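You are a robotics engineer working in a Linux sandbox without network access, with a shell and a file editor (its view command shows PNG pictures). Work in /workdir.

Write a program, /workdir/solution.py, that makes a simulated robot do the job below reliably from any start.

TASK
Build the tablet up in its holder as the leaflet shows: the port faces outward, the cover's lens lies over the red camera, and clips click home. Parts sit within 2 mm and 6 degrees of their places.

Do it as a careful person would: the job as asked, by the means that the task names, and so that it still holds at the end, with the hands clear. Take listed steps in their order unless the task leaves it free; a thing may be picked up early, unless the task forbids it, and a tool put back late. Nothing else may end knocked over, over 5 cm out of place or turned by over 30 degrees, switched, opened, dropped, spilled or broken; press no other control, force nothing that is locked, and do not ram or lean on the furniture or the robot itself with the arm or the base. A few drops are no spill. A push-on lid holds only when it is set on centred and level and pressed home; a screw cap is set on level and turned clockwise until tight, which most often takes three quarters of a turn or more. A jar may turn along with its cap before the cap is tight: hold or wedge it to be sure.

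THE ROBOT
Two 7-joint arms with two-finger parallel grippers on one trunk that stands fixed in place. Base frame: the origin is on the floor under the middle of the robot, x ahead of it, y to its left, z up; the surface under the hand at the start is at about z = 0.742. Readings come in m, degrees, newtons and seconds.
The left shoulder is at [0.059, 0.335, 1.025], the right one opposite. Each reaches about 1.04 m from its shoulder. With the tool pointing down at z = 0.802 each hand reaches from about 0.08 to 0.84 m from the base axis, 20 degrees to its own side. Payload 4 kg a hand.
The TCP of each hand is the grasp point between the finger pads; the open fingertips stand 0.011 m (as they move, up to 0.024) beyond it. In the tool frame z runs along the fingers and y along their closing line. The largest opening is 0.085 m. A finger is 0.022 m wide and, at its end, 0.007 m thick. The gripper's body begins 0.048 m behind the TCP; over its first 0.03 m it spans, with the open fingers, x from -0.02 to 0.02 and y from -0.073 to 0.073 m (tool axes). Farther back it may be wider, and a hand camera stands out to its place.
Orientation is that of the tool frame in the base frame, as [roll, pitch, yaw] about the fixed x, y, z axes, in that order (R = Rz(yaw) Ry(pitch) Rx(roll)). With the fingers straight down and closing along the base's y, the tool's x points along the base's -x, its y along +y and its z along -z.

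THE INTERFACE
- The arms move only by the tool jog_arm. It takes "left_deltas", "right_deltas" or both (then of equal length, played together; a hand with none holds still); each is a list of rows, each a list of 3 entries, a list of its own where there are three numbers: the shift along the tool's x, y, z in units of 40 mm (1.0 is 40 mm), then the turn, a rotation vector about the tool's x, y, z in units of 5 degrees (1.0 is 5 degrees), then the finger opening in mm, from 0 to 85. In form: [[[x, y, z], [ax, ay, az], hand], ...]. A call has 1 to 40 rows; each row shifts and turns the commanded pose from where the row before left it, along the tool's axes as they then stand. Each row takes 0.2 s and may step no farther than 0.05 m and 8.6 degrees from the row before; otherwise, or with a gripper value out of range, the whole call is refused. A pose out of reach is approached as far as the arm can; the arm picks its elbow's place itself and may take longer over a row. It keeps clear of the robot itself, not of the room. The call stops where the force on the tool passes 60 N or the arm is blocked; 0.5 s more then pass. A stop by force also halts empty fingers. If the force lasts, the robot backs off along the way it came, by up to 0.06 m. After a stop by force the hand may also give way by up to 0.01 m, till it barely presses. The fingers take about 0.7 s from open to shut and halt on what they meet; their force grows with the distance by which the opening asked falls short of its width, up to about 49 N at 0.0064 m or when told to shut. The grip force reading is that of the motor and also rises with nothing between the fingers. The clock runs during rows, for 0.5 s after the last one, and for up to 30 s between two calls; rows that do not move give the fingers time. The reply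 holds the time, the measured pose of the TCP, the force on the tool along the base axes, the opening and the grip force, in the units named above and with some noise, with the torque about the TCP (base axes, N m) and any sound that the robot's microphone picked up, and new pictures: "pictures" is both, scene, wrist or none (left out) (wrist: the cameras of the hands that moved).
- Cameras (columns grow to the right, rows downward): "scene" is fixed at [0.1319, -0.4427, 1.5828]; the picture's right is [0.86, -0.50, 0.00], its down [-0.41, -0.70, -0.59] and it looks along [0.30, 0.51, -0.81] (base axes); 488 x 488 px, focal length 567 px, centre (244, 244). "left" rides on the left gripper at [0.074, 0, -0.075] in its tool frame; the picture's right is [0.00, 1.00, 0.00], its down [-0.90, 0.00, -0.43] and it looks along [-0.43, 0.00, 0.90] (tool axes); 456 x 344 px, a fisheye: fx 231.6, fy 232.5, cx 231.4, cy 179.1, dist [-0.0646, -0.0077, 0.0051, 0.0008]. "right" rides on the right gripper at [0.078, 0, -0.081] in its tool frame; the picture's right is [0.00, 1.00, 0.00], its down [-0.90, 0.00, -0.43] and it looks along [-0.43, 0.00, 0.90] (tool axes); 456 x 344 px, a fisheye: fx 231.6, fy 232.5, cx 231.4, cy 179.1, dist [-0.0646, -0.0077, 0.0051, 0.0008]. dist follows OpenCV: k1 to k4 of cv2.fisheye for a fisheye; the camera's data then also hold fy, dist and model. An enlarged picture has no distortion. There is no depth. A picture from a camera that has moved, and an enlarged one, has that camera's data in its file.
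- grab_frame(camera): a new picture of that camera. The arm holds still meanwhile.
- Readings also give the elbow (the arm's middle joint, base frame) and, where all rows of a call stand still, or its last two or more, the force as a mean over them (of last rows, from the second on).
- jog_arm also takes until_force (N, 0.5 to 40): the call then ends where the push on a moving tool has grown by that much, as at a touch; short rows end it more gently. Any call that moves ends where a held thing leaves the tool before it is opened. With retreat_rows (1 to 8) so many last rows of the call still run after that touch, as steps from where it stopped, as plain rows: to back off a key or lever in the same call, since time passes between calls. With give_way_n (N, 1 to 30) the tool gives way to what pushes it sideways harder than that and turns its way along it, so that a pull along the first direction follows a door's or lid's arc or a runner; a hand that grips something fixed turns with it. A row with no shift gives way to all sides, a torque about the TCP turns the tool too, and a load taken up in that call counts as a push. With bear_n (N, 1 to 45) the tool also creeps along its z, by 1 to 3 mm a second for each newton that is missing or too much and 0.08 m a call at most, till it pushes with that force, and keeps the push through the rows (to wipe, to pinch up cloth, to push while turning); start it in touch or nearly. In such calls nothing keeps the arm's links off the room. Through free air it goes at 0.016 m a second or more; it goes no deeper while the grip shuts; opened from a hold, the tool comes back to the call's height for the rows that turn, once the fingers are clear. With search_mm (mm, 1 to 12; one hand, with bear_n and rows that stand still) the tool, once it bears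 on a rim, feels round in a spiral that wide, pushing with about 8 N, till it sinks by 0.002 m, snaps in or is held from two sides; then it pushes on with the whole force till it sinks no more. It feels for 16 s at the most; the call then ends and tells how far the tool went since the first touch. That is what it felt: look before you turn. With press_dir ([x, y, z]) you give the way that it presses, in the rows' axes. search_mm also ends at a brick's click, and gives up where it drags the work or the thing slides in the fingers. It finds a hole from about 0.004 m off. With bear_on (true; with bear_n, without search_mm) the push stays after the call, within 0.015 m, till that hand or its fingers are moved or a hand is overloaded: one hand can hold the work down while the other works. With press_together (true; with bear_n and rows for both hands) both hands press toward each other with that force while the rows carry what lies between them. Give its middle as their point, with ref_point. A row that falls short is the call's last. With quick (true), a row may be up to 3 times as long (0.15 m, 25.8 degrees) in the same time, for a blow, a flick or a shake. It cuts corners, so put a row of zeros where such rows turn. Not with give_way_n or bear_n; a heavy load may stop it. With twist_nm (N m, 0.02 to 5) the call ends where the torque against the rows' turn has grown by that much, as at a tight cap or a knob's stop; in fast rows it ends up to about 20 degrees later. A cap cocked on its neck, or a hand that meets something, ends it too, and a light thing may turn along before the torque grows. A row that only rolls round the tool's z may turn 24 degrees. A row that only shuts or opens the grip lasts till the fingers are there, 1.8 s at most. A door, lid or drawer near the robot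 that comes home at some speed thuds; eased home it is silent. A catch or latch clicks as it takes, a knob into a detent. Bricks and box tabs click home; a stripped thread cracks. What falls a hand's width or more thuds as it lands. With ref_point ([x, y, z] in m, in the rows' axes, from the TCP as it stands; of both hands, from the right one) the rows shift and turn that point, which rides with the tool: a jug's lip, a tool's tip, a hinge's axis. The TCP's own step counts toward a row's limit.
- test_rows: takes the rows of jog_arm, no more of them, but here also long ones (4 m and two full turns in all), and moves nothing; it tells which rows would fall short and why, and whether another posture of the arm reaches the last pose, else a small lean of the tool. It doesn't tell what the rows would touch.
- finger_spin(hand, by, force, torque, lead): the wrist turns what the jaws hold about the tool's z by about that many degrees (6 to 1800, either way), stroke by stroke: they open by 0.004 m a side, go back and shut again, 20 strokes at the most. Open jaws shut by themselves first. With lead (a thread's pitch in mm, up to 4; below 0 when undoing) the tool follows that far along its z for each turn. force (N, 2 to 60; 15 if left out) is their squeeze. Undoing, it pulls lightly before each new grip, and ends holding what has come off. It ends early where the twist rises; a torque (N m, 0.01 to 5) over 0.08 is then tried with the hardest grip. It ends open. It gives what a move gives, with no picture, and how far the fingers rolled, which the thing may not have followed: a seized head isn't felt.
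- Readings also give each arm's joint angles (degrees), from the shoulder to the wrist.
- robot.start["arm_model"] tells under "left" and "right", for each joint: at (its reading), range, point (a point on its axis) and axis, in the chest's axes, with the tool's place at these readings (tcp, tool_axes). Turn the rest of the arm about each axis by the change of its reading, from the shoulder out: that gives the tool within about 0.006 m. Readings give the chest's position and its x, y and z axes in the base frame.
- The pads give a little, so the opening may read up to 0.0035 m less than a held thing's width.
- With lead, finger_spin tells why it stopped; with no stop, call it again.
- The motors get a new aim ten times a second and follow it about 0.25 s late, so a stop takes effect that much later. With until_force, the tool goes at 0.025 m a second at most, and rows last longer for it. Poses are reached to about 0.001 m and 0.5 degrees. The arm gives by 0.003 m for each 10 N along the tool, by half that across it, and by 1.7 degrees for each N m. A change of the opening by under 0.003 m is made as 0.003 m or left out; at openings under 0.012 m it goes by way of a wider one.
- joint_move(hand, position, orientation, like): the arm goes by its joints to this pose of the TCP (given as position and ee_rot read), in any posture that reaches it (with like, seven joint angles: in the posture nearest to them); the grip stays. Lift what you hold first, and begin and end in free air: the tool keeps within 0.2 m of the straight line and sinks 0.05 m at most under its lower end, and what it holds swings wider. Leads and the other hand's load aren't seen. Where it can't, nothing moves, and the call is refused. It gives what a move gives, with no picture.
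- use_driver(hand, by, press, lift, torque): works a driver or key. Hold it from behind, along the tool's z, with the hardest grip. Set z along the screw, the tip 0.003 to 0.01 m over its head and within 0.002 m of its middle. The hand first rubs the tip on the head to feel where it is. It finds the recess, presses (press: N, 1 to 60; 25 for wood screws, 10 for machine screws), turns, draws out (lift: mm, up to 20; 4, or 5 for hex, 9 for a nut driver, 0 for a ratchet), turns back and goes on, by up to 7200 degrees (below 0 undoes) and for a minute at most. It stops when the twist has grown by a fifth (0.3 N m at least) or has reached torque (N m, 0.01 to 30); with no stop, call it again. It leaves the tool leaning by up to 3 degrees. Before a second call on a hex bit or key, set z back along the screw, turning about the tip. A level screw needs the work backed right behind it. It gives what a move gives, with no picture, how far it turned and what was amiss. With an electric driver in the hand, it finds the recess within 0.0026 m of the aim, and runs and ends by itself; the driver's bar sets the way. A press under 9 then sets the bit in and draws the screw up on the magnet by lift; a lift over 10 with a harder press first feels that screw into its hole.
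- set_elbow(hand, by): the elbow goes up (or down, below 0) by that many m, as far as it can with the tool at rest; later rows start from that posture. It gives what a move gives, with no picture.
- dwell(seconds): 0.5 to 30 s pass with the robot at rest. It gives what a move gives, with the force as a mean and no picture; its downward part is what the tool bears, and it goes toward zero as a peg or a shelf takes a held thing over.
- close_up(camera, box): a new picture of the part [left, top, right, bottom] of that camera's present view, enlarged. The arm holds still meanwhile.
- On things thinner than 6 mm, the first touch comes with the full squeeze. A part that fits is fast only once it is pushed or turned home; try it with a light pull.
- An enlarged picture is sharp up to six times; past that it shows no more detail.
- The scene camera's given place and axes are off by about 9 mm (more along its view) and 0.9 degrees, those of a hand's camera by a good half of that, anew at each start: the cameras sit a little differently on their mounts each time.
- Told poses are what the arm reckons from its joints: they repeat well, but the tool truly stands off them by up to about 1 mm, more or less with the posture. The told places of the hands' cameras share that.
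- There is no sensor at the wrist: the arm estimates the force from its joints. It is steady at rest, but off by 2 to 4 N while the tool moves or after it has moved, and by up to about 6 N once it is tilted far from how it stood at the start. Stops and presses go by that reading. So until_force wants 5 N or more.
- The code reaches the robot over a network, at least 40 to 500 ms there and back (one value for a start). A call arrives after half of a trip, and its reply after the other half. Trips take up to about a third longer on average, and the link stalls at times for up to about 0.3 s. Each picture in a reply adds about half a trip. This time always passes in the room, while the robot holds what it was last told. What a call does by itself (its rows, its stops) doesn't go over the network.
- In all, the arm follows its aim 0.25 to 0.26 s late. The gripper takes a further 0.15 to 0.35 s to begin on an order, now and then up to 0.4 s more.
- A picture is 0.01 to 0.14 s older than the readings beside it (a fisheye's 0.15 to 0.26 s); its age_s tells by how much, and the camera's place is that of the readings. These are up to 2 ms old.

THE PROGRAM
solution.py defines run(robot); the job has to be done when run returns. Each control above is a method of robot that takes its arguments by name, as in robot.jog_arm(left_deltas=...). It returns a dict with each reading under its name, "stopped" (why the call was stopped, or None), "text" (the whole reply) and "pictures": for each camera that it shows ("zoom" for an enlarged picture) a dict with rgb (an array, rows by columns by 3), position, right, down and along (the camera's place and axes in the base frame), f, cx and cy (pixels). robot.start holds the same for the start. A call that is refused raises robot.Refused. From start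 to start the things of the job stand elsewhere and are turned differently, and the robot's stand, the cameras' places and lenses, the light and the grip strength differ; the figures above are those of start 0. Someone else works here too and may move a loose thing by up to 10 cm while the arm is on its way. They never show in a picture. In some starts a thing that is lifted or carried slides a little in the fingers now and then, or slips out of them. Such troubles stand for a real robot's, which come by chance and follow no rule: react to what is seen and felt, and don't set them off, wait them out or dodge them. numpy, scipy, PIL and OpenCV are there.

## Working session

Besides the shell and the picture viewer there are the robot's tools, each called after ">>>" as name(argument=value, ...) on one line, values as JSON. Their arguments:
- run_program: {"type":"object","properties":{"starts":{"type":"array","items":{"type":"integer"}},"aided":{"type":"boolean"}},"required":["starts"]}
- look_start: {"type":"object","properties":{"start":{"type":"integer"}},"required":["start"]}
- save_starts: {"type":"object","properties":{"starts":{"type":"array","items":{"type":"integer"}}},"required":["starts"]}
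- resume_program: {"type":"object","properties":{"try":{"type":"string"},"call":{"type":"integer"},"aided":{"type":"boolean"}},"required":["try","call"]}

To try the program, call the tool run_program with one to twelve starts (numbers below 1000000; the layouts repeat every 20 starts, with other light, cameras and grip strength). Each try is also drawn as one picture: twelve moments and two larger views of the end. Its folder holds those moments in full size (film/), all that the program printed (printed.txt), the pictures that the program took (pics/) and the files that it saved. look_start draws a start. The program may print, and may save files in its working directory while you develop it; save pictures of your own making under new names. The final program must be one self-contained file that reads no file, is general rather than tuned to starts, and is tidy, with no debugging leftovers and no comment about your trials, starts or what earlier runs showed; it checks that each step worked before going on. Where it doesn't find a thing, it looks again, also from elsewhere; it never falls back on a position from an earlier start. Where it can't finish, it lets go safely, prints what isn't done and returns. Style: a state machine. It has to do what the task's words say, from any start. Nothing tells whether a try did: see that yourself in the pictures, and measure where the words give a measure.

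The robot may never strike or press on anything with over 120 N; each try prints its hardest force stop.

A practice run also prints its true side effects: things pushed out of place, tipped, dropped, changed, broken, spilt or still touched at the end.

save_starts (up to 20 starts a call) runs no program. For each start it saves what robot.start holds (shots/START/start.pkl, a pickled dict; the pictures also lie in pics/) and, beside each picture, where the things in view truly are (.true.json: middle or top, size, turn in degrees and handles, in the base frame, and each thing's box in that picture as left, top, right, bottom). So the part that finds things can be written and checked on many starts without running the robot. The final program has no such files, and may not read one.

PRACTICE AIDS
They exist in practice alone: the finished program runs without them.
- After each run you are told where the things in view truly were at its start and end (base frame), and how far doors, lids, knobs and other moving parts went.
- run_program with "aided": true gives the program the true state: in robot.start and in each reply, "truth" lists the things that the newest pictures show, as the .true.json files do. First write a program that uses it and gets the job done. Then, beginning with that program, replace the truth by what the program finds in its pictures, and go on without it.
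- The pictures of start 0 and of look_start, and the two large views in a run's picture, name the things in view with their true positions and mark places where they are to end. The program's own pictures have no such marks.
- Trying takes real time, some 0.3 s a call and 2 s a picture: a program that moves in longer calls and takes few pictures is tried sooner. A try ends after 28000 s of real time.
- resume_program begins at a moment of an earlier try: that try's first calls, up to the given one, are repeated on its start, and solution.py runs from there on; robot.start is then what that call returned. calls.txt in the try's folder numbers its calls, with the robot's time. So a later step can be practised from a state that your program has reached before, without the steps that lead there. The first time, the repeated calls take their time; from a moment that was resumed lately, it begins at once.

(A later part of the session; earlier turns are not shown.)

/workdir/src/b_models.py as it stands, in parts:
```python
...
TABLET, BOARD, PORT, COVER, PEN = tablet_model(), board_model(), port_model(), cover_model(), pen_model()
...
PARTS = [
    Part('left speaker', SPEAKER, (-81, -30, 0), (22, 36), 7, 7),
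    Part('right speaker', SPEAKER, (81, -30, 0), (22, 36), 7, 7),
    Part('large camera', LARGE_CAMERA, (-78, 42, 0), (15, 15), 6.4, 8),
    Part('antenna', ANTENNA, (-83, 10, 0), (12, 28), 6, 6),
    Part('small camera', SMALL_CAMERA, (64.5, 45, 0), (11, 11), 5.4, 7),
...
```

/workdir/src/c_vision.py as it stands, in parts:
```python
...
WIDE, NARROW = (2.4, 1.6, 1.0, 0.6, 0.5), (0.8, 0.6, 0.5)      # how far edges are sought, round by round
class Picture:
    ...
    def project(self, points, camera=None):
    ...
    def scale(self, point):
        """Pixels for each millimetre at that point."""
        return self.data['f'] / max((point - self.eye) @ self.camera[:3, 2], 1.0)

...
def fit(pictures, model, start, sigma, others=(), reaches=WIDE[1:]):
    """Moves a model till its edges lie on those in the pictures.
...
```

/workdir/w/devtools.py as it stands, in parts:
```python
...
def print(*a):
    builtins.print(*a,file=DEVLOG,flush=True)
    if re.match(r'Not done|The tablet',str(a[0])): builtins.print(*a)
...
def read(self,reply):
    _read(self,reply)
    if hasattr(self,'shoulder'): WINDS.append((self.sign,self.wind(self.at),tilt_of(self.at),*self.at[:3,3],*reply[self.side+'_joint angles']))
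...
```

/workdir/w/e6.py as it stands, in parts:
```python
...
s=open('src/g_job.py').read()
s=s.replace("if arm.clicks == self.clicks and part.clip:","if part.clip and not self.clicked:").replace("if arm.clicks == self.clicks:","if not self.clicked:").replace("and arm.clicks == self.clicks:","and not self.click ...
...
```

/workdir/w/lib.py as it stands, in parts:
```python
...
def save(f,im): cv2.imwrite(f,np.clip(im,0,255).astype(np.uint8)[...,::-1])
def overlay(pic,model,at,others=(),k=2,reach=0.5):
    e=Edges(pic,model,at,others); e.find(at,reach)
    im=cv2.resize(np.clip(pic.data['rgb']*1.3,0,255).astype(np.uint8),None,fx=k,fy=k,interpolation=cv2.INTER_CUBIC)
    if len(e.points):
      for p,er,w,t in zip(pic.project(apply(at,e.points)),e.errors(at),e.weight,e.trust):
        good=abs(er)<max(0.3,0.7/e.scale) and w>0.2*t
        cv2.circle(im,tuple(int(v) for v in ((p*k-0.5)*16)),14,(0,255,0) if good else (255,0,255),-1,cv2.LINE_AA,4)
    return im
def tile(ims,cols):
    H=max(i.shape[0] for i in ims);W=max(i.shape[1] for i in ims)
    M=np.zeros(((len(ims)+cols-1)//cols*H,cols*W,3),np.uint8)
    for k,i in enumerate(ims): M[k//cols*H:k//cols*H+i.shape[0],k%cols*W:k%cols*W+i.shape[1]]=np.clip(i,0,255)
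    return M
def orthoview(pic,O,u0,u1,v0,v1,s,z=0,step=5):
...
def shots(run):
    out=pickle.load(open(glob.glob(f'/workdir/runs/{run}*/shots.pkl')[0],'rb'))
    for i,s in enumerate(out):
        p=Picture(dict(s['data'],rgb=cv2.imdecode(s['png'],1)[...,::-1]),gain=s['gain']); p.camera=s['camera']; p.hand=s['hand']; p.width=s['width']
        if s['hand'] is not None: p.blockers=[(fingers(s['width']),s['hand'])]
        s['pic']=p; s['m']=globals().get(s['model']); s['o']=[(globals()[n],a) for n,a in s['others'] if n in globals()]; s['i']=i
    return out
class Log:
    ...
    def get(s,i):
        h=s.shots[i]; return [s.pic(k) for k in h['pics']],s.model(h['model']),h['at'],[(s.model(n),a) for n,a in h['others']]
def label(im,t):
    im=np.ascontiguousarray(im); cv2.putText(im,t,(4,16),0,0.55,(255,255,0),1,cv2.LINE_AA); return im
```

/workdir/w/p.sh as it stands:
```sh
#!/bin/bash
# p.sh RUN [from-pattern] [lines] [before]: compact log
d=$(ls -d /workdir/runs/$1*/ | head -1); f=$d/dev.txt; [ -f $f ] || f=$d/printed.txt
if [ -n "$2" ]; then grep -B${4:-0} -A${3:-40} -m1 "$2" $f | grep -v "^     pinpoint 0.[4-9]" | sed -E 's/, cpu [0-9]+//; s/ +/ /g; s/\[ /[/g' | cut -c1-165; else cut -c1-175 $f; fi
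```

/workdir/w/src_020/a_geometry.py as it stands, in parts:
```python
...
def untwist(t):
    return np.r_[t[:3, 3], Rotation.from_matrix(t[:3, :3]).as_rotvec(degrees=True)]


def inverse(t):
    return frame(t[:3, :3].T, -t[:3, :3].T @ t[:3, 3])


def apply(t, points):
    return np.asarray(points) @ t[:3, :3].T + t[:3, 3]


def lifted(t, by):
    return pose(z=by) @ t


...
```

```bash
cd /workdir && w/p.sh 022_start6 "^PICK right speaker" 60 6; w/p.sh 022_start6 "^CHECK small camera" 22
```

```text
CHOOSE left speaker [call 83, 200 s]
FIND right speaker [call 83, 200 s]
 #21 fit_freely SPEAKER q=0.87 [612.4 -20.78 742.21] yaw 45.1 tilt 0.2 d [0.22 0.27 0.04 0.05 -0.15 -0.42]
APPROACH right speaker [call 87, 210 s]
 #22 fit_freely SPEAKER q=0.86 [612.39 -20.76 742.48] yaw 45.1 tilt 0.3 d [0.02 0.02 0.28 -0.03 -0.16 0.06]
PICK right speaker [call 89, 216 s]
 grip right hand [616.65 -24.99 769.08] yaw -45 rel [0. 6. 26.6 0. 0. 90. ] w 22.0 room 2.2 bite 2.8 True cost -0.55 expo 0
 feel 766.0 tips 742.5 rel [0.65 -0.31 5.46] [-0.9, -1.3, 1.1]
 fingers 17.0 -> 21.8, 22 N [-0.2, -0.7, -1.1]
CARRY right speaker [call 95, 227 s]
SEAT right speaker [call 96, 230 s]
 #23 fit SPEAKER q=1.00 [490.29 -140.23 766.66] yaw -90.1 tilt 0.3 d [0.15 0.27 0.22 0.36 -0.04 0.11]
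 #24 fit built q=0.70 [520.48 -59.87 754.3 ] yaw -90.0 tilt 0.0 d [0.36 0.01 0.04 0.03 -0.01 -0.02]
 feel None tips 758.8 rel [-0.14 0.2 0.89] [-0.2, 0.8, -1.4]
 fingers 25.5 -> 25.2, 0 N [-0.2, 0.4, -1.3]
CHECK right speaker [call 103, 238 s]
 #25 fit_freely SPEAKER q=0.98 [490.39 -140.78 754.28] yaw 90.2 tilt 0.0 d [-0.03 0.11 0.03 -0.03 -0. -0.77]
 #26 fit built q=0.78 [520.49 -59.78 754.23] yaw -89.9 tilt 0.0 d [0.27 0.02 -0.02 0. 0.01 0.05]
 offset right speaker [-0.04 -0.2 0.06 0. 0.04 -179.89]
PRESS right speaker [call 105, 240 s]
 feel 785.0 tips 761.1 rel [-0.34 0.24 5.87] [-0.2, 0.7, 1.0]
CHOOSE right speaker [call 109, 249 s]
 leads [(470.0, -197.0, 742.0, 45), (731.0, -225.0, 742.0, 0), (739.0, -155.0, 742.0, 75), (735.0, 49.0, 742.0, 75), (430.0, 193.0, 742.0, 0)]
FIND large camera [call 109, 249 s]
 #27 fit_freely LARGE_CAMERA q=0.90 [469.07 -196.22 742.47] yaw 50.0 tilt 0.1 d [-0.01 -0.04 0.01 -0.02 0.1 0.43]
APPROACH large camera [call 111, 258 s]
 #28 fit_freely LARGE_CAMERA q=0.66 [468.74 -196.89 742.2 ] yaw 49.0 tilt 5.4 d [-0.72 -0.17 -0.27 -1.48 5.11 -0.97]
PICK large camera [call 113, 265 s]
 grip right hand [468.74 -196.89 768.42] yaw -41 rel [0. 0. 26.22 0. 0. 90. ] w 15.0 room 2.1 bite 2.8 True cost -1.06 expo 0
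 feel 766.4 tips 742.4 rel [-0.44 0.39 6.24] [-0.6, 0.2, 2.5]
 fingers 10.0 -> 15.2, 26 N [0.3, 0.2, -0.5]
CARRY large camera [call 119, 277 s]
SEAT large camera [call 120, 280 s]
 #29 fit LARGE_CAMERA q=0.77 [562.13 18.85 765.95] yaw -92.1 tilt 0.4 d [0.24 0.18 -0. 0.41 0.11 -1.95]
 #30 fit built q=0.80 [520.08 -59.97 754.23] yaw -89.9 tilt 0.0 d [0.36 -0.39 -0.02 -0. -0.01 0.1 ]
 feel 780.9 tips 756.8 rel [-0.22 -0.01 6.62] [-1.1, -0.2, 1.9]
 fingers 18.5 -> 19.2, 0 N [-0.5, 0.6, -1.7]
CHECK large camera [call 127, 288 s]
 #31 fit_freely LARGE_CAMERA q=0.84 [561.51 18.2 754.29] yaw 1.6 tilt 0.1 d [0.05 0.04 0.04 0. 0.05 1.63]
 #32 fit built q=0.86 [519.96 -60.09 754.22] yaw -89.8 tilt 0.0 d [0.47 -0.52 -0.04 -0.01 -0.01 0.11]
 offset large camera [-0.18 -0.24 0.1 -0.02 0.04 91.48]
PRESS large camera [call 129, 290 s]
 feel 786.1 tips 762.2 rel [-0.45 -0.46 5.97] [-0.5, 0.1, 1.8]
CHOOSE large camera [call 133, 298 s]
 leads [(318.0, -252.0, 742.0, 113), (391.0, -209.0, 742.0, 0), (558.0, -356.0, 742.0, 87), (611.0, -20.0, 742.0, 44), (312.0, 201.0, 742.0, 157)]
FIND antenna [call 133, 298 s]
 #33 fit_freely ANTENNA q=0.92 [317.5 -251.72 742.42] yaw 115.4 tilt 0.4 d [-0.1 -0.09 -0.04 -0.09 0.4 -0.74]
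APPROACH antenna [call 135, 312 s]
 #34 fit_freely ANTENNA q=0.83 [317.42 -251.55 742. ] yaw 115.5 tilt 0.5 d [0.19 -0. -0.42 -0.1 0.1 0.16]
PICK antenna [call 137, 317 s]
 grip right hand [317.42 -251.55 768.85] yaw -154 rel [0. 0. 26.85 0. 0. 90. ] w 12.0 room 2.7 bite 1.8 True cost -0.49 expo 0
 feel 766.3 tips 742.2 rel [0.48 -0.45 6.24] [-0.7, 1.3, 2.2]
 fingers 7.0 -> 11.8, 27 N [-0.7, 2.1, -1.3]
CARRY antenna [call 143, 328 s]
SEAT antenna [call 144, 333 s]
 #35 fit ANTENNA q=0.99 [530.15 22.55 766.08] yaw -90.1 tilt 0.0 d [-0.01 0.14 -0.05 0. -0.13 0.03]
 #36 fit built q=0.85 [520.4 -59.81 754.23] yaw -89.7 tilt 0.0 d [0.01 0.13 -0.02 -0. -0. 0.21]
 feel 780.9 tips 756.8 rel [0.05 -0.07 5.85] [-0.8, 0.8, 1.7]
 fingers 15.5 -> 15.2, 0 N [-1.0, 1.0, -1.0]
CHECK antenna [call 151, 342 s]
 #37 fit_freely ANTENNA q=0.99 [529.25 22.78 754.23] yaw 90.5 tilt 0.1 d [0.04 -0.06 -0.03 0.13 -0.01 0.13]
CHECK small camera [call 175, 388 s]
 #43 fit_freely SMALL_CAMERA q=0.89 [565.64 -123.87 754.26] yaw -0.5 tilt 0.2 d [-0.09 -0.06 0. -0.19 -0.07 -0.52]
 #44 fit built q=0.88 [520.18 -59.34 754.24] yaw -89.8 tilt 0.0 d [-0.55 0.08 -0.02 -0. 0. 0.09]
 offset small camera [0.21 0.21 0.03 -0.09 -0.21 89.25]
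PRESS small camera [call 177, 390 s]
 [180] STOP stopped in row 1 (right hand): the force on the tool passed its limit at 60 N (the readings are from after the stop); the commanded pose is now the measu
 feel 785.2 tips 761.3 rel [0.67 -0.26 6.07] [-1.5, 1.1, 1.2]
CHOOSE small camera [call 181, 399 s]
 leads [(358.0, 149.0, 742.0, 21), (506.0, -234.0, 742.0, 176), (376.0, 48.0, 742.0, -102), (329.0, -195.0, 742.0, -143), (416.0, 396.0, 742.0, 93)]
FIND port board [call 181, 399 s]
 #45 fit_freely PORT q=0.86 [357.82 148.92 742.42] yaw 16.8 tilt 0.0 d [-0.06 0.14 -0.03 0.03 -0.01 0.51]
APPROACH port board [call 185, 425 s]
 #46 fit_freely PORT q=0.79 [357.76 148.92 741.86] yaw 16.9 tilt 0.4 d [-0.06 0.02 -0.57 0.2 -0.29 0.1 ]
PICK port board [call 187, 429 s]
 grip left hand [359.94 141.75 768.62] yaw 107 rel [-0. -7.5 26.76 0. 0. 90. ] w 17.5 room 2.7 bite 1.5 True cost 0.53 expo 0
 feel 766.0 tips 742.2 rel [0.16 -0.55 6.29] [1.3, 0.4, 3.3]
 fingers 12.5 -> 16.6, 22 N [1.4, 0.1, -0.1]
CARRY port board [call 194, 440 s]
SEAT port board [call 195, 445 s]
 #47 fit PORT q=0.85 [552.39 -144.85 766.05] yaw -89.7 tilt 1.0 d [-0.82 -0.13 0.08 1.07 0.5 -0.02]
 #48 fit built q=0.85 [520.04 -59.62 753.96] yaw -89.9 tilt 0.0 d [-0.55 0.47 -0.01 -0. 0.01 -0.13]
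```

```bash
cd /workdir && sed -n 176,184p runs/022_start6/calls.txt | cut -c1-700; grep -n "hardest" -r runs/022_start6/*.txt | head; grep -n -A45 "^INSPECT" runs/022_start6/dev.txt | sed -E 's/, cpu [0-9]+//; s/ +/ /g; s/\[ /[/g' | cut -c1-165 | head -40; grep -n -B12 -A22 "right battery, pick" runs/022_start6/dev.txt | sed -E 's/, cpu [0-9]+//; s/ +/ /g; s/\[ /[/g' | cut -c1-165
```

```text
176 390.4 s jog_arm
177 390.6 s close_up
178 393.9 s jog_arm
179 396.6 s jog_arm
180 397.6 s jog_arm
181 398.6 s jog_arm
182 416.4 s jog_arm
183 419.6 s jog_arm
184 424.6 s jog_arm
421:INSPECT right bridge [call 465, 1015 s]
422- #116 fit built q=0.64 [519.82 -58.86 754.3 ] yaw -90.0 tilt 0.0 d [-0.59 -0.11 0.05 0.01 -0.02 -0.01]
423- #117 fit built q=0.60 [520.01 -59.09 754.24] yaw -90.0 tilt 0.0 d [-0.36 0.07 -0.01 0. 0.01 0.02]
424- #118 fit built q=0.58 [519.89 -59.19 754.24] yaw -90.0 tilt 0.0 d [-0.26 -0.04 -0.01 0.01 0.01 0.01]
425- #119 fit SPEAKER q=0.73 [489.13 22.27 754.31] yaw -91.0 tilt 0.6 d [-0.12 -0.7 0.03 -0.56 -0.15 -1.03]
426- offset left speaker [-0.12 -0.7 0.03 -0.56 -0.15 -1.03]
427- #120 fit SPEAKER q=0.74 [489.04 -138.01 754.25] yaw -90.2 tilt 2.9 d [-2.19 -0.86 0.02 -1.1 2.67 -0.17]
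428- offset right speaker [-2.19 -0.86 0.02 -1.1 2.67 -0.17]
429-right speaker: no longer seen in its place
430-CHECK right speaker [call 472, 1025 s]
431- pinpoint 0.83
432- #121 fit_freely SPEAKER q=0.75 [489.51 -138.14 754.27] yaw 90.0 tilt 0.1 d [0.18 0.21 0.01 -0.03 -0.14 -0.95]
433- #122 fit built q=0.86 [519.74 -58.95 754.21] yaw -89.9 tilt 0.0 d [-0.5 -0.2 -0.04 0.01 0.02 0.06]
434- offset right speaker [-1.85 -0.32 0.08 0.19 -0.04 179.93]
435-right speaker, check: it lies off its place
436-RECOVER right speaker [call 474, 1027 s]
437-FIND right speaker [call 474, 1027 s]
438- pinpoint 0.81
439- #123 fit_freely SPEAKER q=0.95 [489.68 -138.33 754.29] yaw 90.1 tilt 0.2 d [0.28 0.08 0.01 -0.02 -0.22 -0.87]
440- #124 fit built q=0.89 [519.91 -59.11 754.23] yaw -89.9 tilt 0.0 d [-0.14 0.05 -0.02 0. 0.01 0.09]
441- offset right speaker [-1.84 -0.39 0.07 0.33 -0.02 179.96]
442-APPROACH right speaker [call 476, 1035 s]
443- #125 fit_freely SPEAKER q=0.96 [489.75 -137.66 755.41] yaw 90.1 tilt 5.7 d [0.67 -0.08 1.12 0.04 -5.49 -0.01]
444- #126 fit_freely SPEAKER q=0.82 [489.8 -137.6 755.55] yaw 90.3 tilt 8.6 d [0.06 -0.05 0.14 -0.63 -8.53 0.16]
445- #127 fit_freely SPEAKER q=0.99 [489.75 -137.56 755.56] yaw 90.2 tilt 7.2 d [0.05 0.05 0.01 0.08 1.38 -0.03]
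446-PICK right speaker [call 482, 1056 s]
447- grip right hand [489.7 -133.7 783.17] yaw -90 rel [-7.96 0.22 26.73 -0.65 -8.53 0.05] w 36.0 room 0.4 bite 1.1 True cost 2.06 expo 0
448- feel None tips 756.0 rel [0.6 -0.1 1.91] [-1.2, -1.7, 3.5]
449- fingers 31.0 -> 35.9, 23 N [-0.7, 0.9, -1.0]
450-CARRY right speaker [call 489, 1066 s]
451-SEAT right speaker [call 490, 1068 s]
452- #128 fit SPEAKER q=0.99 [490.17 -140.12 767.01] yaw -89.5 tilt 1.7 d [-0.33 -0.04 0.29 -0.23 -1.68 0.38]
453- #129 fit built q=0.88 [519.7 -59.14 754.21] yaw -89.8 tilt 0.0 d [-0.06 -0.18 -0.04 0.01 0.02 0.1 ]
454- feel 780.9 tips 758.1 rel [0.21 0.54 6.5 ] [-0.3, 0.5, 1.1]
455- fingers 39.5 -> 40.0, 0 N [0.3, 0.6, -1.5]
456-CHECK right speaker [call 496, 1075 s]
457- pinpoint 0.90
458- #130 fit_freely SPEAKER q=0.91 [490.6 -140.15 754.29] yaw 89.7 tilt 0.0 d [0.07 0.09 0.03 0. 0.02 -1.29]
459- #131 fit built q=0.85 [520.18 -59.14 754.24] yaw -89.8 tilt 0.0 d [-0.06 0.3 -0.01 0. 0.01 0.14]
460- offset right speaker [-0.09 0.13 0.05 -0.05 0. 179.45]
332-PRESS left battery [call 373, 840 s]
333- feel 784.1 tips 760.2 rel [-0.16 0.35 5.97] [-0.4, 0.9, 1.6]
334-CHOOSE left battery [call 377, 852 s]
335-FIND right battery [call 377, 852 s]
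336- pinpoint 0.72
337- #96 fit_freely BATTERY q=0.92 [594.15 -330.17 742.28] yaw -174.6 tilt 1.3 d [0.04 -0.04 2.82 -1.11 0.59 0.63]
338-APPROACH right battery [call 379, 856 s]
339- #97 fit_freely BATTERY q=0.88 [594.2 -330.13 742.1 ] yaw -174.6 tilt 0.1 d [-0.06 -0.03 -0.18 1.01 -0.53 -0.05]
340-PICK right battery [call 381, 864 s]
341- grip right hand [593.62 -323.95 765.32] yaw -85 rel [0. -6.2 23.23 0. 0. 90. ] w 48.0 room 2.1 bite 2.4 True cost -0.14 expo 0
342- feel 762.6 tips 742.4 rel [0.18 0.35 6.38] [0.4, 1.3, 2.0]
343- fingers 43.0 -> 48.1, 23 N [-0.7, 1.0, -2.1]
344:right battery, pick: it slipped out of the fingers
345-RECOVER right battery [call 387, 874 s]
346- [388] STOP stopped in row 1 (right hand): the held thing left the tool; the commanded pose is now the measured one
347-FIND right battery [call 389, 876 s]
348- pinpoint 0.72
349- #98 fit_freely BATTERY q=0.86 [593.98 -330.8 742.03] yaw -174.6 tilt 1.0 d [-0.14 0.25 2.57 -0.95 -0.03 0.62]
350-APPROACH right battery [call 391, 878 s]
351- #99 fit_freely BATTERY q=0.92 [594.05 -330.79 742.2 ] yaw -174.6 tilt 0.2 d [-0.07 -0. 0.17 0.76 0.02 -0.05]
352-PICK right battery [call 393, 885 s]
353- grip right hand [595.8 -349.31 765.43] yaw -85 rel [0. 18.6 23.23 0. 0. 90. ] w 48.0 room 2.1 bite 2.4 True cost 0.18 expo 0
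354- feel 762.6 tips 742.5 rel [0.6 -0.19 6.28] [-1.0, 0.5, 2.4]
355- fingers 43.0 -> 48.1, 23 N [-0.4, 1.2, -1.4]
356-CARRY right battery [call 400, 898 s]
357-SEAT right battery [call 401, 902 s]
358- #100 fit BATTERY q=0.83 [503.66 -92.44 764.85] yaw -90.1 tilt 0.3 d [0.46 0.44 -0.24 0.01 0.2 0.09]
359- #101 fit built q=0.43 [520.94 -59.49 754.36] yaw -90.0 tilt 0.0 d [0.16 0.25 0.11 0. 0.01 -0.09]
360- feel 777.9 tips 756.8 rel [0.44 0.01 6.39] [0.1, -0.2, 0.6]
361- fingers 51.5 -> 52.2, 0 N [-0.2, 0.7, -1.4]
362-CHECK right battery [call 408, 910 s]
363- pinpoint 0.74
364- #102 fit_freely BATTERY q=0.87 [502.98 -92.37 754.12] yaw -90.2 tilt 1.1 d [0.03 0.04 2.87 -1.07 -0.19 0.28]
365- #103 fit built q=0.57 [520.79 -59.3 754.21] yaw -89.9 tilt 0.0 d [-0.03 0.1 -0.05 0. 0.01 0.03]
366- offset right battery [0.05 0.14 -0.08 -1.07 -0.19 -0.27]
```

```bash
cd /workdir && ls w shots | head -80; cat w/lib.py | head -70; sed -n 262,272p runs/022_start1/calls.txt; w/p.sh 022_start1 "^CARRY main board" 22 8
```

```text
shots:
0
1
10
11
12
13
14
15
16
17
18
19
2
3
4
5
6
7
8
9

w:
a.png
b.png
base.py
c.png
cal0.pkl
cal0.py
cal0r.pkl
cal1.py
cal18.pkl
cal2.py
cal3.py
cal4.py
cals.pkl
col.py
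dev.py
devtools.py
dims.py
e3.py
e4.py
e5.py
e6.py
ed.py
emb.py
lib.py
m0.png
m12.png
m16.png
m4.png
m8.png
mk.sh
mont.py
new.txt
o1.py
o1.txt
o2.py
o2.txt
o3.py
old.txt
p.sh
s.sh
sh.py
src_020
src_old
sv.py
t1.py
t10.py
t11.py
t12.py
t13.py
t14.py
t15.py
t16.py
t17.py
t18.py
t19.py
t2.py
t20.py
import glob,json,pickle,time,os
for _f in sorted(glob.glob('/workdir/src/[a-z]_*.py')): exec(compile(open(_f).read(),_f,'exec'))
np.set_printoptions(suppress=True,precision=2,linewidth=160)
def load(f):
    j=json.load(open(f.replace('.png','.json')))
    j={k:(np.array(v) if isinstance(v,list) else v) for k,v in j.items()}
    j['rgb']=cv2.imread(f)[...,::-1].copy(); j['name']=f.split('/')[-1][:3]
    return j
def zooms(run): return [load(f) for f in sorted(glob.glob(f'/workdir/runs/{run}*/pics/*zoom.png'))]
def save(f,im): cv2.imwrite(f,np.clip(im,0,255).astype(np.uint8)[...,::-1])
def overlay(pic,model,at,others=(),k=2,reach=0.5):
    e=Edges(pic,model,at,others); e.find(at,reach)
    im=cv2.resize(np.clip(pic.data['rgb']*1.3,0,255).astype(np.uint8),None,fx=k,fy=k,interpolation=cv2.INTER_CUBIC)
    if len(e.points):
      for p,er,w,t in zip(pic.project(apply(at,e.points)),e.errors(at),e.weight,e.trust):
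        good=abs(er)<max(0.3,0.7/e.scale) and w>0.2*t
        cv2.circle(im,tuple(int(v) for v in ((p*k-0.5)*16)),14,(0,255,0) if good else (255,0,255),-1,cv2.LINE_AA,4)
    return im
def tile(ims,cols):
    H=max(i.shape[0] for i in ims);W=max(i.shape[1] for i in ims)
    M=np.zeros(((len(ims)+cols-1)//cols*H,cols*W,3),np.uint8)
    for k,i in enumerate(ims): M[k//cols*H:k//cols*H+i.shape[0],k%cols*W:k%cols*W+i.shape[1]]=np.clip(i,0,255)
    return M
def orthoview(pic,O,u0,u1,v0,v1,s,z=0,step=5):
    g=lattice(u0+(np.arange(int((u1-u0)*s))+.5)/s,v1-(np.arange(int((v1-v0)*s))+.5)/s,z)
    m=np.float32(pic.project(apply(O,g))-0.5)
    im=np.clip(cv2.remap(pic.data['rgb'],m[...,0],m[...,1],cv2.INTER_CUBIC)*1.25,0,255).astype(np.uint8); o=im.copy()
    if not step: return im
    for u in np.arange(np.ceil(u0/step)*step,u1,step):
        x=int((u-u0)*s); cv2.line(o,(x,0),(x,im.shape[0]),(255,0,255),1)
        for a in (im,o): cv2.putText(a,'%g'%u,(x+2,10),0,0.35,(255,255,255),1)
    for v in np.arange(np.ceil(v0/step)*step,v1,step):
        y=int((v1-v)*s); cv2.line(o,(0,y),(im.shape[1],y),(255,0,255),1)
        for a in (im,o): cv2.putText(a,'%g'%v,(2,y-2),0,0.35,(255,255,255),1)
    return cv2.addWeighted(im,0.6,o,0.4,0)
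def pics18():
    C=pickle.load(open('/workdir/w/cals.pkl','rb'))
    return {d['name']:Picture(d,C['18l' if int(d['name'])<120 else '18r'][0]) for d in zooms('005')}
NAMES={'tablet speaker':'SPEAKER','antenna block':'ANTENNA','vibration motor':'MOTOR','charging port board':'PORT','large camera':'LARGE_CAMERA','small camera':'SMALL_CAMERA','tablet main board':'BOARD','tablet battery':'BATTERY','battery bridge':'BRIDGE','shield can':'SHIELD','card reader':'READER','modem module':'MODEM','tablet back cover':'COVER','tablet pen':'PEN'}
def truth(k):
    out={}
    for c in ('scene','left','right'):
        for t in json.load(open(f'/workdir/shots/{k%20}/pics/000_{c}.true.json'))['things']:
            if t['name'] in NAMES: out[(t['name'],tuple(t['centre']))]=t
    return [(NAMES[t['name']],pose(t['centre'][0]*1e3,t['centre'][1]*1e3,t['foot_top_z'][0]*1e3,t['yaw']),t['tilt']) for t in out.values()]
def colours(pic,model,at):
    g=lattice(np.arange(-model.size[0]/2,model.size[0]/2,0.4),np.arange(-model.size[1]/2,model.size[1]/2,0.4),model.face).reshape(-1,3)
    P=apply(at,g); idx,_,top=cast([(model,at)],pic.eye,P-pic.eye)
    px=pic.project(P); ok=pic.inside(px)&top&(idx>=0)
    col=np.concatenate([pic.sample(c[None])[0] for c in np.array_split(px,len(px)//30000+1)]); nm=np.array([s.colour for s in model.solids])[idx]
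    return {n:np.median(col[ok&(nm==n)],0) for n in set(nm[ok])}
def shots(run):
    out=pickle.load(open(glob.glob(f'/workdir/runs/{run}*/shots.pkl')[0],'rb'))
    for i,s in enumerate(out):
        p=Picture(dict(s['data'],rgb=cv2.imdecode(s['png'],1)[...,::-1]),gain=s['gain']); p.camera=s['camera']; p.hand=s['hand']; p.width=s['width']
        if s['hand'] is not None: p.blockers=[(fingers(s['width']),s['hand'])]
        s['pic']=p; s['m']=globals().get(s['model']); s['o']=[(globals()[n],a) for n,a in s['others'] if n in globals()]; s['i']=i
    return out
class Log:
    def __init__(s,run):
        s.dir=glob.glob(f'/workdir/runs/{run}*')[0]; s.L=pickle.load(open(s.dir+'/log.pkl','rb')); s.shots=s.L['shots']; s.cache={}
    def pic(s,i):
        if i not in s.cache:
            d=s.L['pics'][i]; p=Picture(dict(d['data'],rgb=cv2.imdecode(d['png'],1)[...,::-1]),gain=d['gain']); p.camera=d['camera']; p.hand=d['hand']; p.width=d['width']
            if d['hand'] is not None: p.blockers=[(fingers(d['width']),d['hand'])]
            s.cache[i]=p
        return s.cache[i]
    def model(s,n):
        if isinstance(n,str): return globals()[n]
        k=tuple(n)
262 684.2 s jog_arm
263 684.5 s close_up
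264 688.4 s jog_arm
265 690.4 s jog_arm
266 691.5 s jog_arm
267 693.7 s jog_arm
268 695.5 s jog_arm
269 698.0 s jog_arm
270 699.7 s jog_arm
271 703.5 s jog_arm
272 703.8 s close_up
 #67 fit_freely BOARD q=0.70 [518.89 -259.31 746. ] yaw -62.9 tilt 4.0 d [0.03 0.25 1.06 0.24 4.02 -0.21]
APPROACH main board [call 261, 671 s]
 #68 fit_freely BOARD q=0.64 [518.8 -259.23 745.67] yaw -62.9 tilt 3.7 d [-0.09 -0.05 -0.34 0.03 -0.28 -0.03]
PICK main board [call 263, 684 s]
 grip right hand [518.81 -259.27 771.4 ] yaw -63 rel [-1.63 0.11 25.67 -0.26 21.27 -0.05] w 30.0 room 3.5 bite 1.3 True cost 0.99 expo 0
 feel None tips 748.1 rel [0.39 -0.93 -0.5 ] [-0.2, 0.5, 0.1]
 fingers 28.0 -> 30.0, 17 N [-0.1, 0.5, 0.2]
CARRY main board [call 268, 696 s]
 [269] STOP stopped in row 10 (right hand): the held thing left the tool; the commanded pose is now the measured one
main board, carry: it slipped out of the fingers
RECOVER main board [call 269, 698 s]
FIND main board [call 270, 700 s]
 #69 fit_freely BOARD q=0.61 [559.16 -57.31 758.39] yaw -90.2 tilt 7.2 d [0.07 0.4 1.63 7.11 0.95 -0.17]
 #70 fit built q=0.67 [519.95 -59.79 753.77] yaw -90.2 tilt 0.0 d [-0.1 0.01 0.03 -0. -0. -0.02]
 offset main board [-2.62 -0.3 4.62 7.11 0.96 -0.08]
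APPROACH main board [call 272, 704 s]
 #71 fit_freely BOARD q=0.52 [559.01 -56.97 758.9 ] yaw -90.3 tilt 13.6 d [-0.35 -0.1 0.52 6.47 -0.56 -0.01]
main board, approach: there is no room for the fingers
RECOVER main board [call 274, 718 s]
FIND main board [call 275, 722 s]
 pinpoint 0.39
 #72 fit_freely BOARD q=0.64 [559.22 -57.22 758.23] yaw -90.3 tilt 7.6 d [0.24 0.36 1.47 7.59 0.98 -0.22]
 #73 fit built q=0.65 [520.04 -59.76 753.77] yaw -90.2 tilt 0.0 d [-0.09 0.1 0.03 -0. -0. 0.01]
 offset main board [-2.66 -0.33 4.47 7.59 0.99 -0.15]
APPROACH main board [call 277, 726 s]
 #74 fit_freely BOARD q=0.52 [559.14 -56.77 758.59] yaw -90.4 tilt 12.8 d [-0.46 -0.04 0.36 5.24 -1.15 0.1 ]
main board, approach: there is no room for the fingers
RECOVER main board [call 279, 740 s]
RELOCATE main board [call 280, 745 s]
```

```bash
cd /workdir && cat w/ed.py; sed -n 70,90p w/lib.py; w/p.sh 022_start5 "^FIND pen" 45; w/p.sh 022_start2 "^FIND pen" 22;  w/p.sh 022_start6 "^FIND pen" 22
```

```text
def sub(f,a,b,cnt=1):
    f='/workdir/src/'+f if not f.startswith('/') else f
    s=open(f).read(); assert a in s,(f,a); open(f,'w').write(s.replace(a,b,cnt))
def between(f,a,b,new):
    f='/workdir/src/'+f if not f.startswith('/') else f
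    s=open(f).read(); i=s.index(a); j=s.index(b,i+1) if b else len(s); open(f,'w').write(s[:i]+new+s[j:])
        k=tuple(n)
        if k not in s.cache: s.cache[k]=assembly([PARTS[i] for i in n])
        return s.cache[k]
    def get(s,i):
        h=s.shots[i]; return [s.pic(k) for k in h['pics']],s.model(h['model']),h['at'],[(s.model(n),a) for n,a in h['others']]
def label(im,t):
    im=np.ascontiguousarray(im); cv2.putText(im,t,(4,16),0,0.55,(255,255,0),1,cv2.LINE_AA); return im
FIND pen [call 476, 1188 s]
 #141 fit_freely PEN q=0.61 [409.55 290.44 742.38] yaw 90.2 tilt 0.3 d [0.03 0.45 0.29 -0. 0.25 -0.48]
APPROACH pen [call 479, 1203 s]
 #142 fit_freely PEN q=0.48 [409.84 290.47 742.64] yaw 90.1 tilt 0.0 d [0.03 -0.29 0.26 0. -0.29 -0.08]
PICK pen [call 481, 1209 s]
 grip left hand [409.84 290.47 767.16] yaw 90 rel [0. 0. 24.52 0. 0. 180. ] w 7.6 room 0.4 bite 2.7 True cost -1.21 expo 0
 feel 766.3 tips 742.2 rel [-0.04 0.43 5.52] [1.4, 0.1, 1.6]
 fingers 2.6 -> 8.1, 40 N [1.8, 0.1, -1.0]
CARRY pen [call 487, 1222 s]
SEAT pen [call 488, 1225 s]
 #143 fit PEN q=0.85 [577.85 90.53 778.14] yaw -89.7 tilt 0.6 d [-0.34 -0.62 -0.06 -0.17 0.59 0.21]
 #144 fit built q=0.76 [619.94 90.85 753.67] yaw -90.0 tilt 0.1 d [-0.55 -0.18 -0.22 -0.04 0.05 0.02]
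 feel 790.3 tips 766.2 rel [-0.07 -0.16 6.2 ] [-0.6, -0.3, 1.4]
 fingers 13.0 -> 12.4, 0 N [-0.5, -0.8, -0.6]
CHECK pen [call 494, 1235 s]
 #145 fit_freely PEN q=0.56 [580.76 89.86 765.59] yaw 89.8 tilt 6.5 d [-0.27 -1.81 -3.49 0.01 -6.47 -0.81]
 #146 fit built q=0.59 [620.17 90.93 753.73] yaw -89.9 tilt 0.0 d [-0.63 0.05 -0.15 -0.02 -0. 0.06]
 offset pen [1.03 2.58 -0.35 10.15 0.04 179.49]
pen, check: it lies off its place
RECOVER pen [call 496, 1237 s]
FIND pen [call 496, 1237 s]
 #147 fit_freely PEN q=0.72 [580.73 89.97 764.89] yaw 89.8 tilt 3.5 d [-0.56 -1.67 -2.8 0. -3.54 -0.82]
 #148 fit built q=0.59 [620.26 90.81 753.73] yaw -89.9 tilt 0.0 d [-0.26 0.12 -0.16 -0.02 -0.01 0.05]
 offset pen [0.81 2.47 -1.05 5.56 -0. 179.67]
APPROACH pen [call 498, 1243 s]
 #149 fit_freely PEN q=0.57 [580.56 90.28 765.3 ] yaw 90.1 tilt 1.2 d [0.34 0.17 0.39 -0.02 2.36 0.24]
PICK pen [call 500, 1250 s]
 grip left hand [580.56 90.28 789.21] yaw 90 rel [0. 0. 23.91 0. 0. 180. ] w 7.6 room 0.4 bite 3.3 True cost -0.97 expo 0
 feel 789.7 tips 765.6 rel [0.14 0.32 6.87] [0.4, 0.7, 2.8]
 fingers 2.6 -> 7.7, 39 N [-1.1, 0.3, 0.4]
CARRY pen [call 506, 1263 s]
SEAT pen [call 507, 1265 s]
 #150 fit PEN q=0.43 [579.14 90.15 777.74] yaw -89.5 tilt 0.6 d [0.35 0.34 -0.16 0.26 0.35 0.45]
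 pinpoint 0.26
 #151 fit_freely PEN q=0.85 [577. 91.22 776.65] yaw -89.7 tilt 1.6 d [-0.02 0.27 -1.25 -0. 1.4 0.21]
 #152 fit built q=0.70 [620.71 91.16 753.53] yaw -90.0 tilt 0.1 d [-0.5 0.52 -0.35 -0.04 0.08 0.01]
 feel 790.2 tips 766.1 rel [-0.57 -0.4 5.24] [-2.1, -1.8, 4.1]
 fingers 13.0 -> 12.7, 0 N [-0.9, -2.0, 1.6]
CHECK pen [call 513, 1275 s]
 #153 fit_freely PEN q=0.35 [579.66 88.95 768.75] yaw 90.5 tilt 0.1 d [-0.66 -0.64 -0.34 0. -0.11 -0.09]
 #154 fit built q=0.54 [620.8 90.29 753.74] yaw -89.9 tilt 0.0 d [0.37 0.61 -0.15 -0.02 -0.02 0.12]
 offset pen [1.23 0.85 2.79 -0.2 0.04 -179.6 ]
FIND pen [call 496, 1174 s]
 #139 fit_freely PEN q=0.59 [451.28 273.48 742.42] yaw 105.1 tilt 0.1 d [-0.04 0.16 0.53 -0. 0.12 -0.33]
APPROACH pen [call 498, 1189 s]
 #140 fit_freely PEN q=0.52 [451.45 273.47 742.4 ] yaw 105.1 tilt 0.3 d [-0.06 -0.17 -0.02 0. -0.45 -0.04]
PICK pen [call 500, 1196 s]
 grip left hand [453.8 264.78 766.92] yaw 105 rel [9. -0. 24.52 0. 0. 180. ] w 7.6 room 0.4 bite 2.7 True cost -0.93 expo 0
 feel 766.1 tips 742.0 rel [-0.1 0.72 5.56] [-0.3, 0.0, 2.5]
 fingers 2.6 -> 8.0, 40 N [0.4, 0.5, 0.4]
CARRY pen [call 506, 1208 s]
SEAT pen [call 507, 1211 s]
 #141 fit PEN q=0.82 [578.5 -10.44 778.56] yaw -89.9 tilt 0.6 d [-0.01 0.82 0.33 0.28 0.42 0.08]
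 #142 fit built q=0.79 [619.64 -9.81 753.56] yaw -90.1 tilt 0.0 d [-0.1 -0.19 -0.13 0. -0. 0.02]
 [510] heard: snap snap
 feel 789.9 tips 765.8 rel [0.2 0.06 5.96] [-0.4, 0.5, 2.7]
 fingers 13.0 -> 13.6, 0 N [0.5, 0.4, -0.5]
CHECK pen [call 513, 1221 s]
 #143 fit_freely PEN q=0.46 [577.96 -10.15 765.85] yaw 90.1 tilt 0.4 d [0.58 -0.11 -3.04 -0. 0.4 -0.52]
 #144 fit built q=0.66 [619.81 -10.44 753.52] yaw -90.1 tilt 0.0 d [0.53 -0.02 -0.17 -0.02 -0.01 0.03]
 offset pen [-0.23 0.14 0.12 0.61 0.03 -179.8 ]
PRESS pen [call 515, 1223 s]
 feel 797.0 tips 773.1 rel [-0.12 0.26 5.64] [0.4, 1.1, 3.4]
FIND pen [call 535, 1186 s]
 #156 fit_freely PEN q=0.75 [262.06 -12.36 740.87] yaw 87.2 tilt 0.3 d [-0.28 0.01 -1.58 0. -0.33 -0.82]
APPROACH pen [call 538, 1199 s]
 #157 fit_freely PEN q=0.73 [262.07 -12.33 740.96] yaw 87.2 tilt 0.3 d [0.04 -0. 0.09 0. 0.59 0. ]
PICK pen [call 540, 1207 s]
 grip right hand [262.07 -12.33 765.48] yaw -93 rel [0. 0. 24.52 0. 0. 0. ] w 7.6 room 0.4 bite 2.7 True cost -1.19 expo 0
 feel 765.3 tips 741.2 rel [-0.47 0.33 6.19] [-0.8, -0.1, 0.6]
 fingers 2.6 -> 8.1, 40 N [0.3, 0.0, -2.1]
CARRY pen [call 546, 1217 s]
SEAT pen [call 547, 1220 s]
 #158 fit PEN q=0.70 [477.84 -60.35 778.27] yaw -90.0 tilt 0.3 d [0.3 -0.51 -0.24 0.12 -0.47 -0.17]
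 #159 fit built q=0.72 [520.39 -59.02 754.03] yaw -89.9 tilt 0.0 d [-0.32 -0.08 -0.22 -0.02 -0.04 0.01]
 feel 791.9 tips 767.8 rel [0.12 0.27 6.36] [-1.3, 0.0, 2.7]
 fingers 13.0 -> 12.9, 0 N [0.1, 0.4, -1.0]
CHECK pen [call 553, 1228 s]
 #160 fit_freely PEN q=0.51 [479.63 -58.65 766.26] yaw 89.4 tilt 0.7 d [-0.26 -1.15 -3.19 0. 0.66 -1.29]
 #161 fit built q=0.58 [520.31 -58.83 754.06] yaw -90.0 tilt 0.0 d [-0.5 -0.16 -0.2 -0.01 0.01 -0.15]
 offset pen [-0.17 1.32 -0. -1.05 -0.03 179.38]
PRESS pen [call 555, 1230 s]
 [557] heard: snap snap
 feel 797.6 tips 773.7 rel [0.09 0.48 5.67] [-1.5, -0.1, 3.1]
```

```bash
cd /workdir/w && cat v.py; cat > t30.py <<'E'
exec(open('lib.py').read())
ims=[]
for run,idx in (('022_start5',(143,145,149,153)),('022_start6',(160,)),('022_start2',(143,))):
    L=Log(run)
    for i in idx:
        pics,m,at,o=L.get(i); p=pics[-1]
        T=o[0][1]
        ims.append(label(orthoview(p,T,-65,65,-58,-26,7,z=16,step=0),f'{run} #{i}'))
save('a.png',tile(ims,1))
E
python3 t30.py
```

```text
# v.py RUN cols size idx...   (idx: shot numbers, a-b ranges; pN raw picture; suffix r = no overlay)
from lib import *
import sys
L=Log(sys.argv[1]); cols,sz=int(sys.argv[2]),int(sys.argv[3]); ims=[]
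for a in sys.argv[4:]:
    raw=a.endswith('r'); a=a.rstrip('r')
    if a[0]=='p':
        for i in range(int(a[1:].split('-')[0]),int(a[1:].split('-')[-1])+1): ims.append(label(cv2.resize(L.pic(i).data['rgb'],(sz,sz),interpolation=cv2.INTER_AREA),'p%d'%i))
        continue
    for i in range(int(a.split('-')[0]),int(a.split('-')[-1])+1):
        P,m,at,o=L.get(i)
        im=np.clip(P[-1].data['rgb']*1.2,0,255).astype(np.uint8) if raw else overlay(P[-1],m,at,o)
        ims.append(label(cv2.resize(im,(sz,sz),interpolation=cv2.INTER_AREA if im.shape[0]>sz else cv2.INTER_CUBIC),'%d %s'%(i,L.shots[i]['tag'])))
save('/workdir/w/a.png',tile(ims,cols))
```

View /workdir/w/a.png

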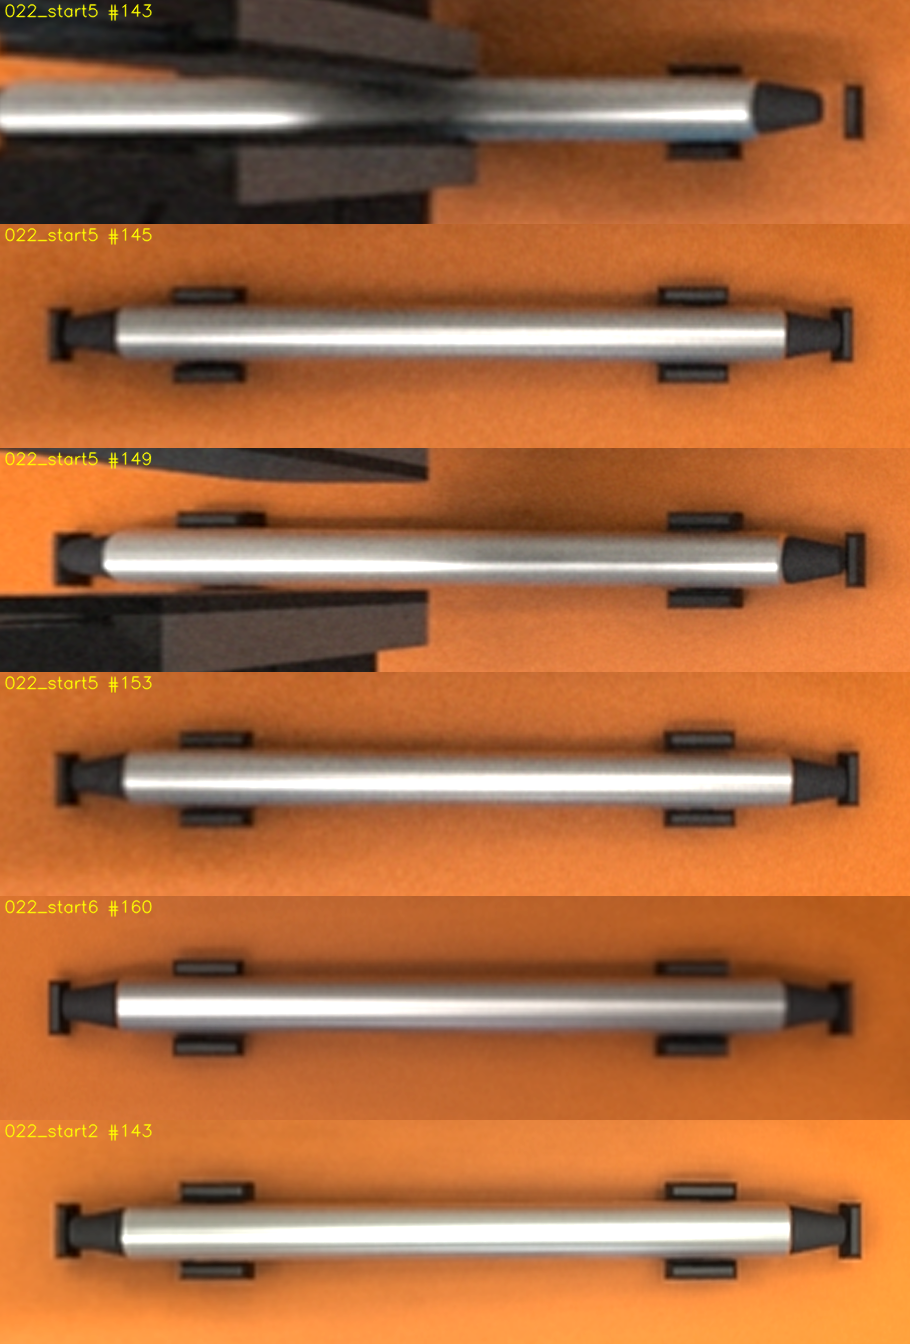

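```bash
cd /workdir/w && cat > t31.py <<'E'
exec(open('lib.py').read())
ims=[]
for run,idx in (('022_start5',(145,153)),('022_start6',(160,)),('022_start2',(143,))):
    L=Log(run)
    for i in idx:
        pics,m,at,o=L.get(i); p=pics[-1]
        T=L.get(i+1)[2]; o=[(o[0][0],T)]
        for rise in (0,1.5):
            a,q=fit([p],PEN,T@lifted(PARTS[-1].slot,rise),(1,1,.1,.1,.1,1),o,reaches=NARROW)
            print(run,i,rise,round(q,2),untwist(inverse(T@PARTS[-1].slot)@a), 'scale',p.scale(a[:3,3]), 'eye',apply(inverse(T),p.eye))
        im=overlay(p,PEN,a,o,k=3)
        c=p.project(apply(a,PEN.corners))*3
        x0,y0=np.maximum(c.min(0)-40,0).astype(int);x1,y1=(c.max(0)+40).astype(int)
        im=im[y0:y1,x0:x1]
        if im.shape[0]>im.shape[1]: im=np.rot90(im)
        ims.append(label(im,f'{run} #{i}'))
save('a.png',tile(ims,1))
E
python3 t31.py
```

```text
022_start5 145 0 0.4 [ 0.24  0.24 -0.01 -0.   -0.   -0.2 ] scale 2.192921994662929 eye [ 11.46 -41.96 179.21]
022_start5 145 1.5 0.32 [-0.03  0.08  1.45 -0.   -0.01 -0.09] scale 2.2099019504081814 eye [ 11.46 -41.96 179.21]
022_start5 153 0 0.38 [ 0.13  0.14 -0.02  0.   -0.   -0.46] scale 2.1993447112797875 eye [ 11.36 -42.6  179.27]
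022_start5 153 1.5 0.29 [-0.2   0.05  1.46  0.   -0.01 -0.35] scale 2.2163638931412883 eye [ 11.36 -42.6  179.27]
022_start6 160 0 0.39 [-0.06  0.67 -0.02 -0.    0.    0.14] scale 2.1961022289015553 eye [-11.02 -41.5  179.57]
022_start6 160 1.5 0.27 [ 0.22  0.67  1.46 -0.    0.01  0.17] scale 2.213410671535127 eye [-11.02 -41.5  179.57]
022_start2 143 0 0.47 [-0.19  0.14  0.   -0.   -0.    0.18] scale 2.1979011639099686 eye [ 11.   -41.01 179.28]
022_start2 143 1.5 0.37 [-0.46  0.12  1.45  0.   -0.01  0.2 ] scale 2.214784590213767 eye [ 11.   -41.01 179.28]
```

View /workdir/w/a.png

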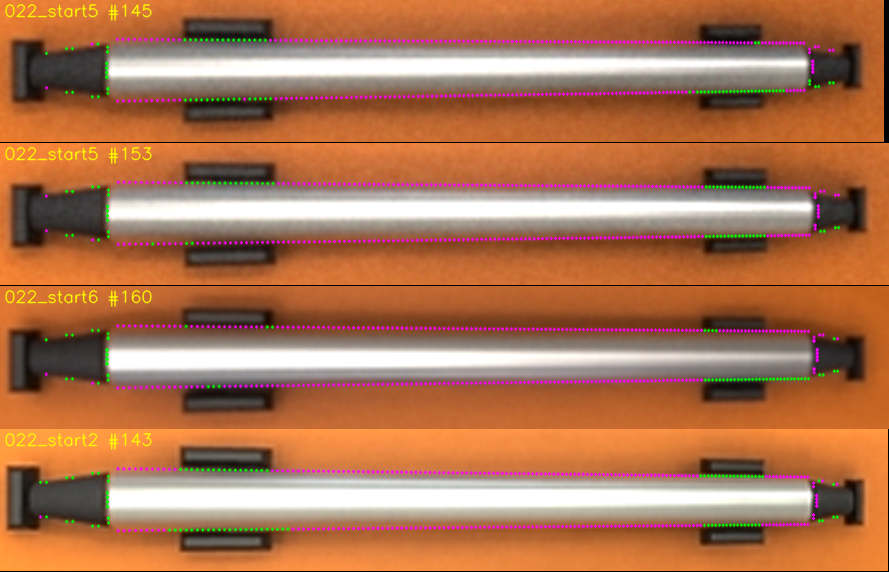

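```bash
cd /workdir/w && cat > t32.py <<'E'
exec(open('lib.py').read())
ims=[]
for run in ('021_start0','020_start3','022_start5','022_start6','022_start2'):
    L=Log(run); row=[]
    idx=[i for i,s in enumerate(L.shots) if s['model']=='PEN']
    for i in idx[:4]:
        pics,m,at,o=L.get(i); p=pics[-1]
        if L.shots[i]['tag'].startswith('CHECK'):
            T=L.get(i+1)[2]; at=T@PARTS[-1].slot
        im=orthoview(p,at,28,60,-9,9,9,z=3.9,step=0)
        for y in (-3.9,3.9): cv2.line(im,(0,int((9-y)*9)),(25,int((9-y)*9)),(0,255,0),1)
        im2=orthoview(p,at,-60,-44,-9,9,9,z=3.9,step=0)
        cv2.line(im,(int((47.5-28)*9),0),(int((47.5-28)*9),30),(0,255,0),1); cv2.line(im2,(int(12.5*9),0),(int(12.5*9),30),(0,255,0),1)
        ims.append(label(np.hstack([im2,im])[:, :], f"{run[-6:]} {L.shots[i]['tag'][:5]}"))
save('a.png',tile(ims,4)[::1])
E
python3 t32.py
```

```text
(no output)
```

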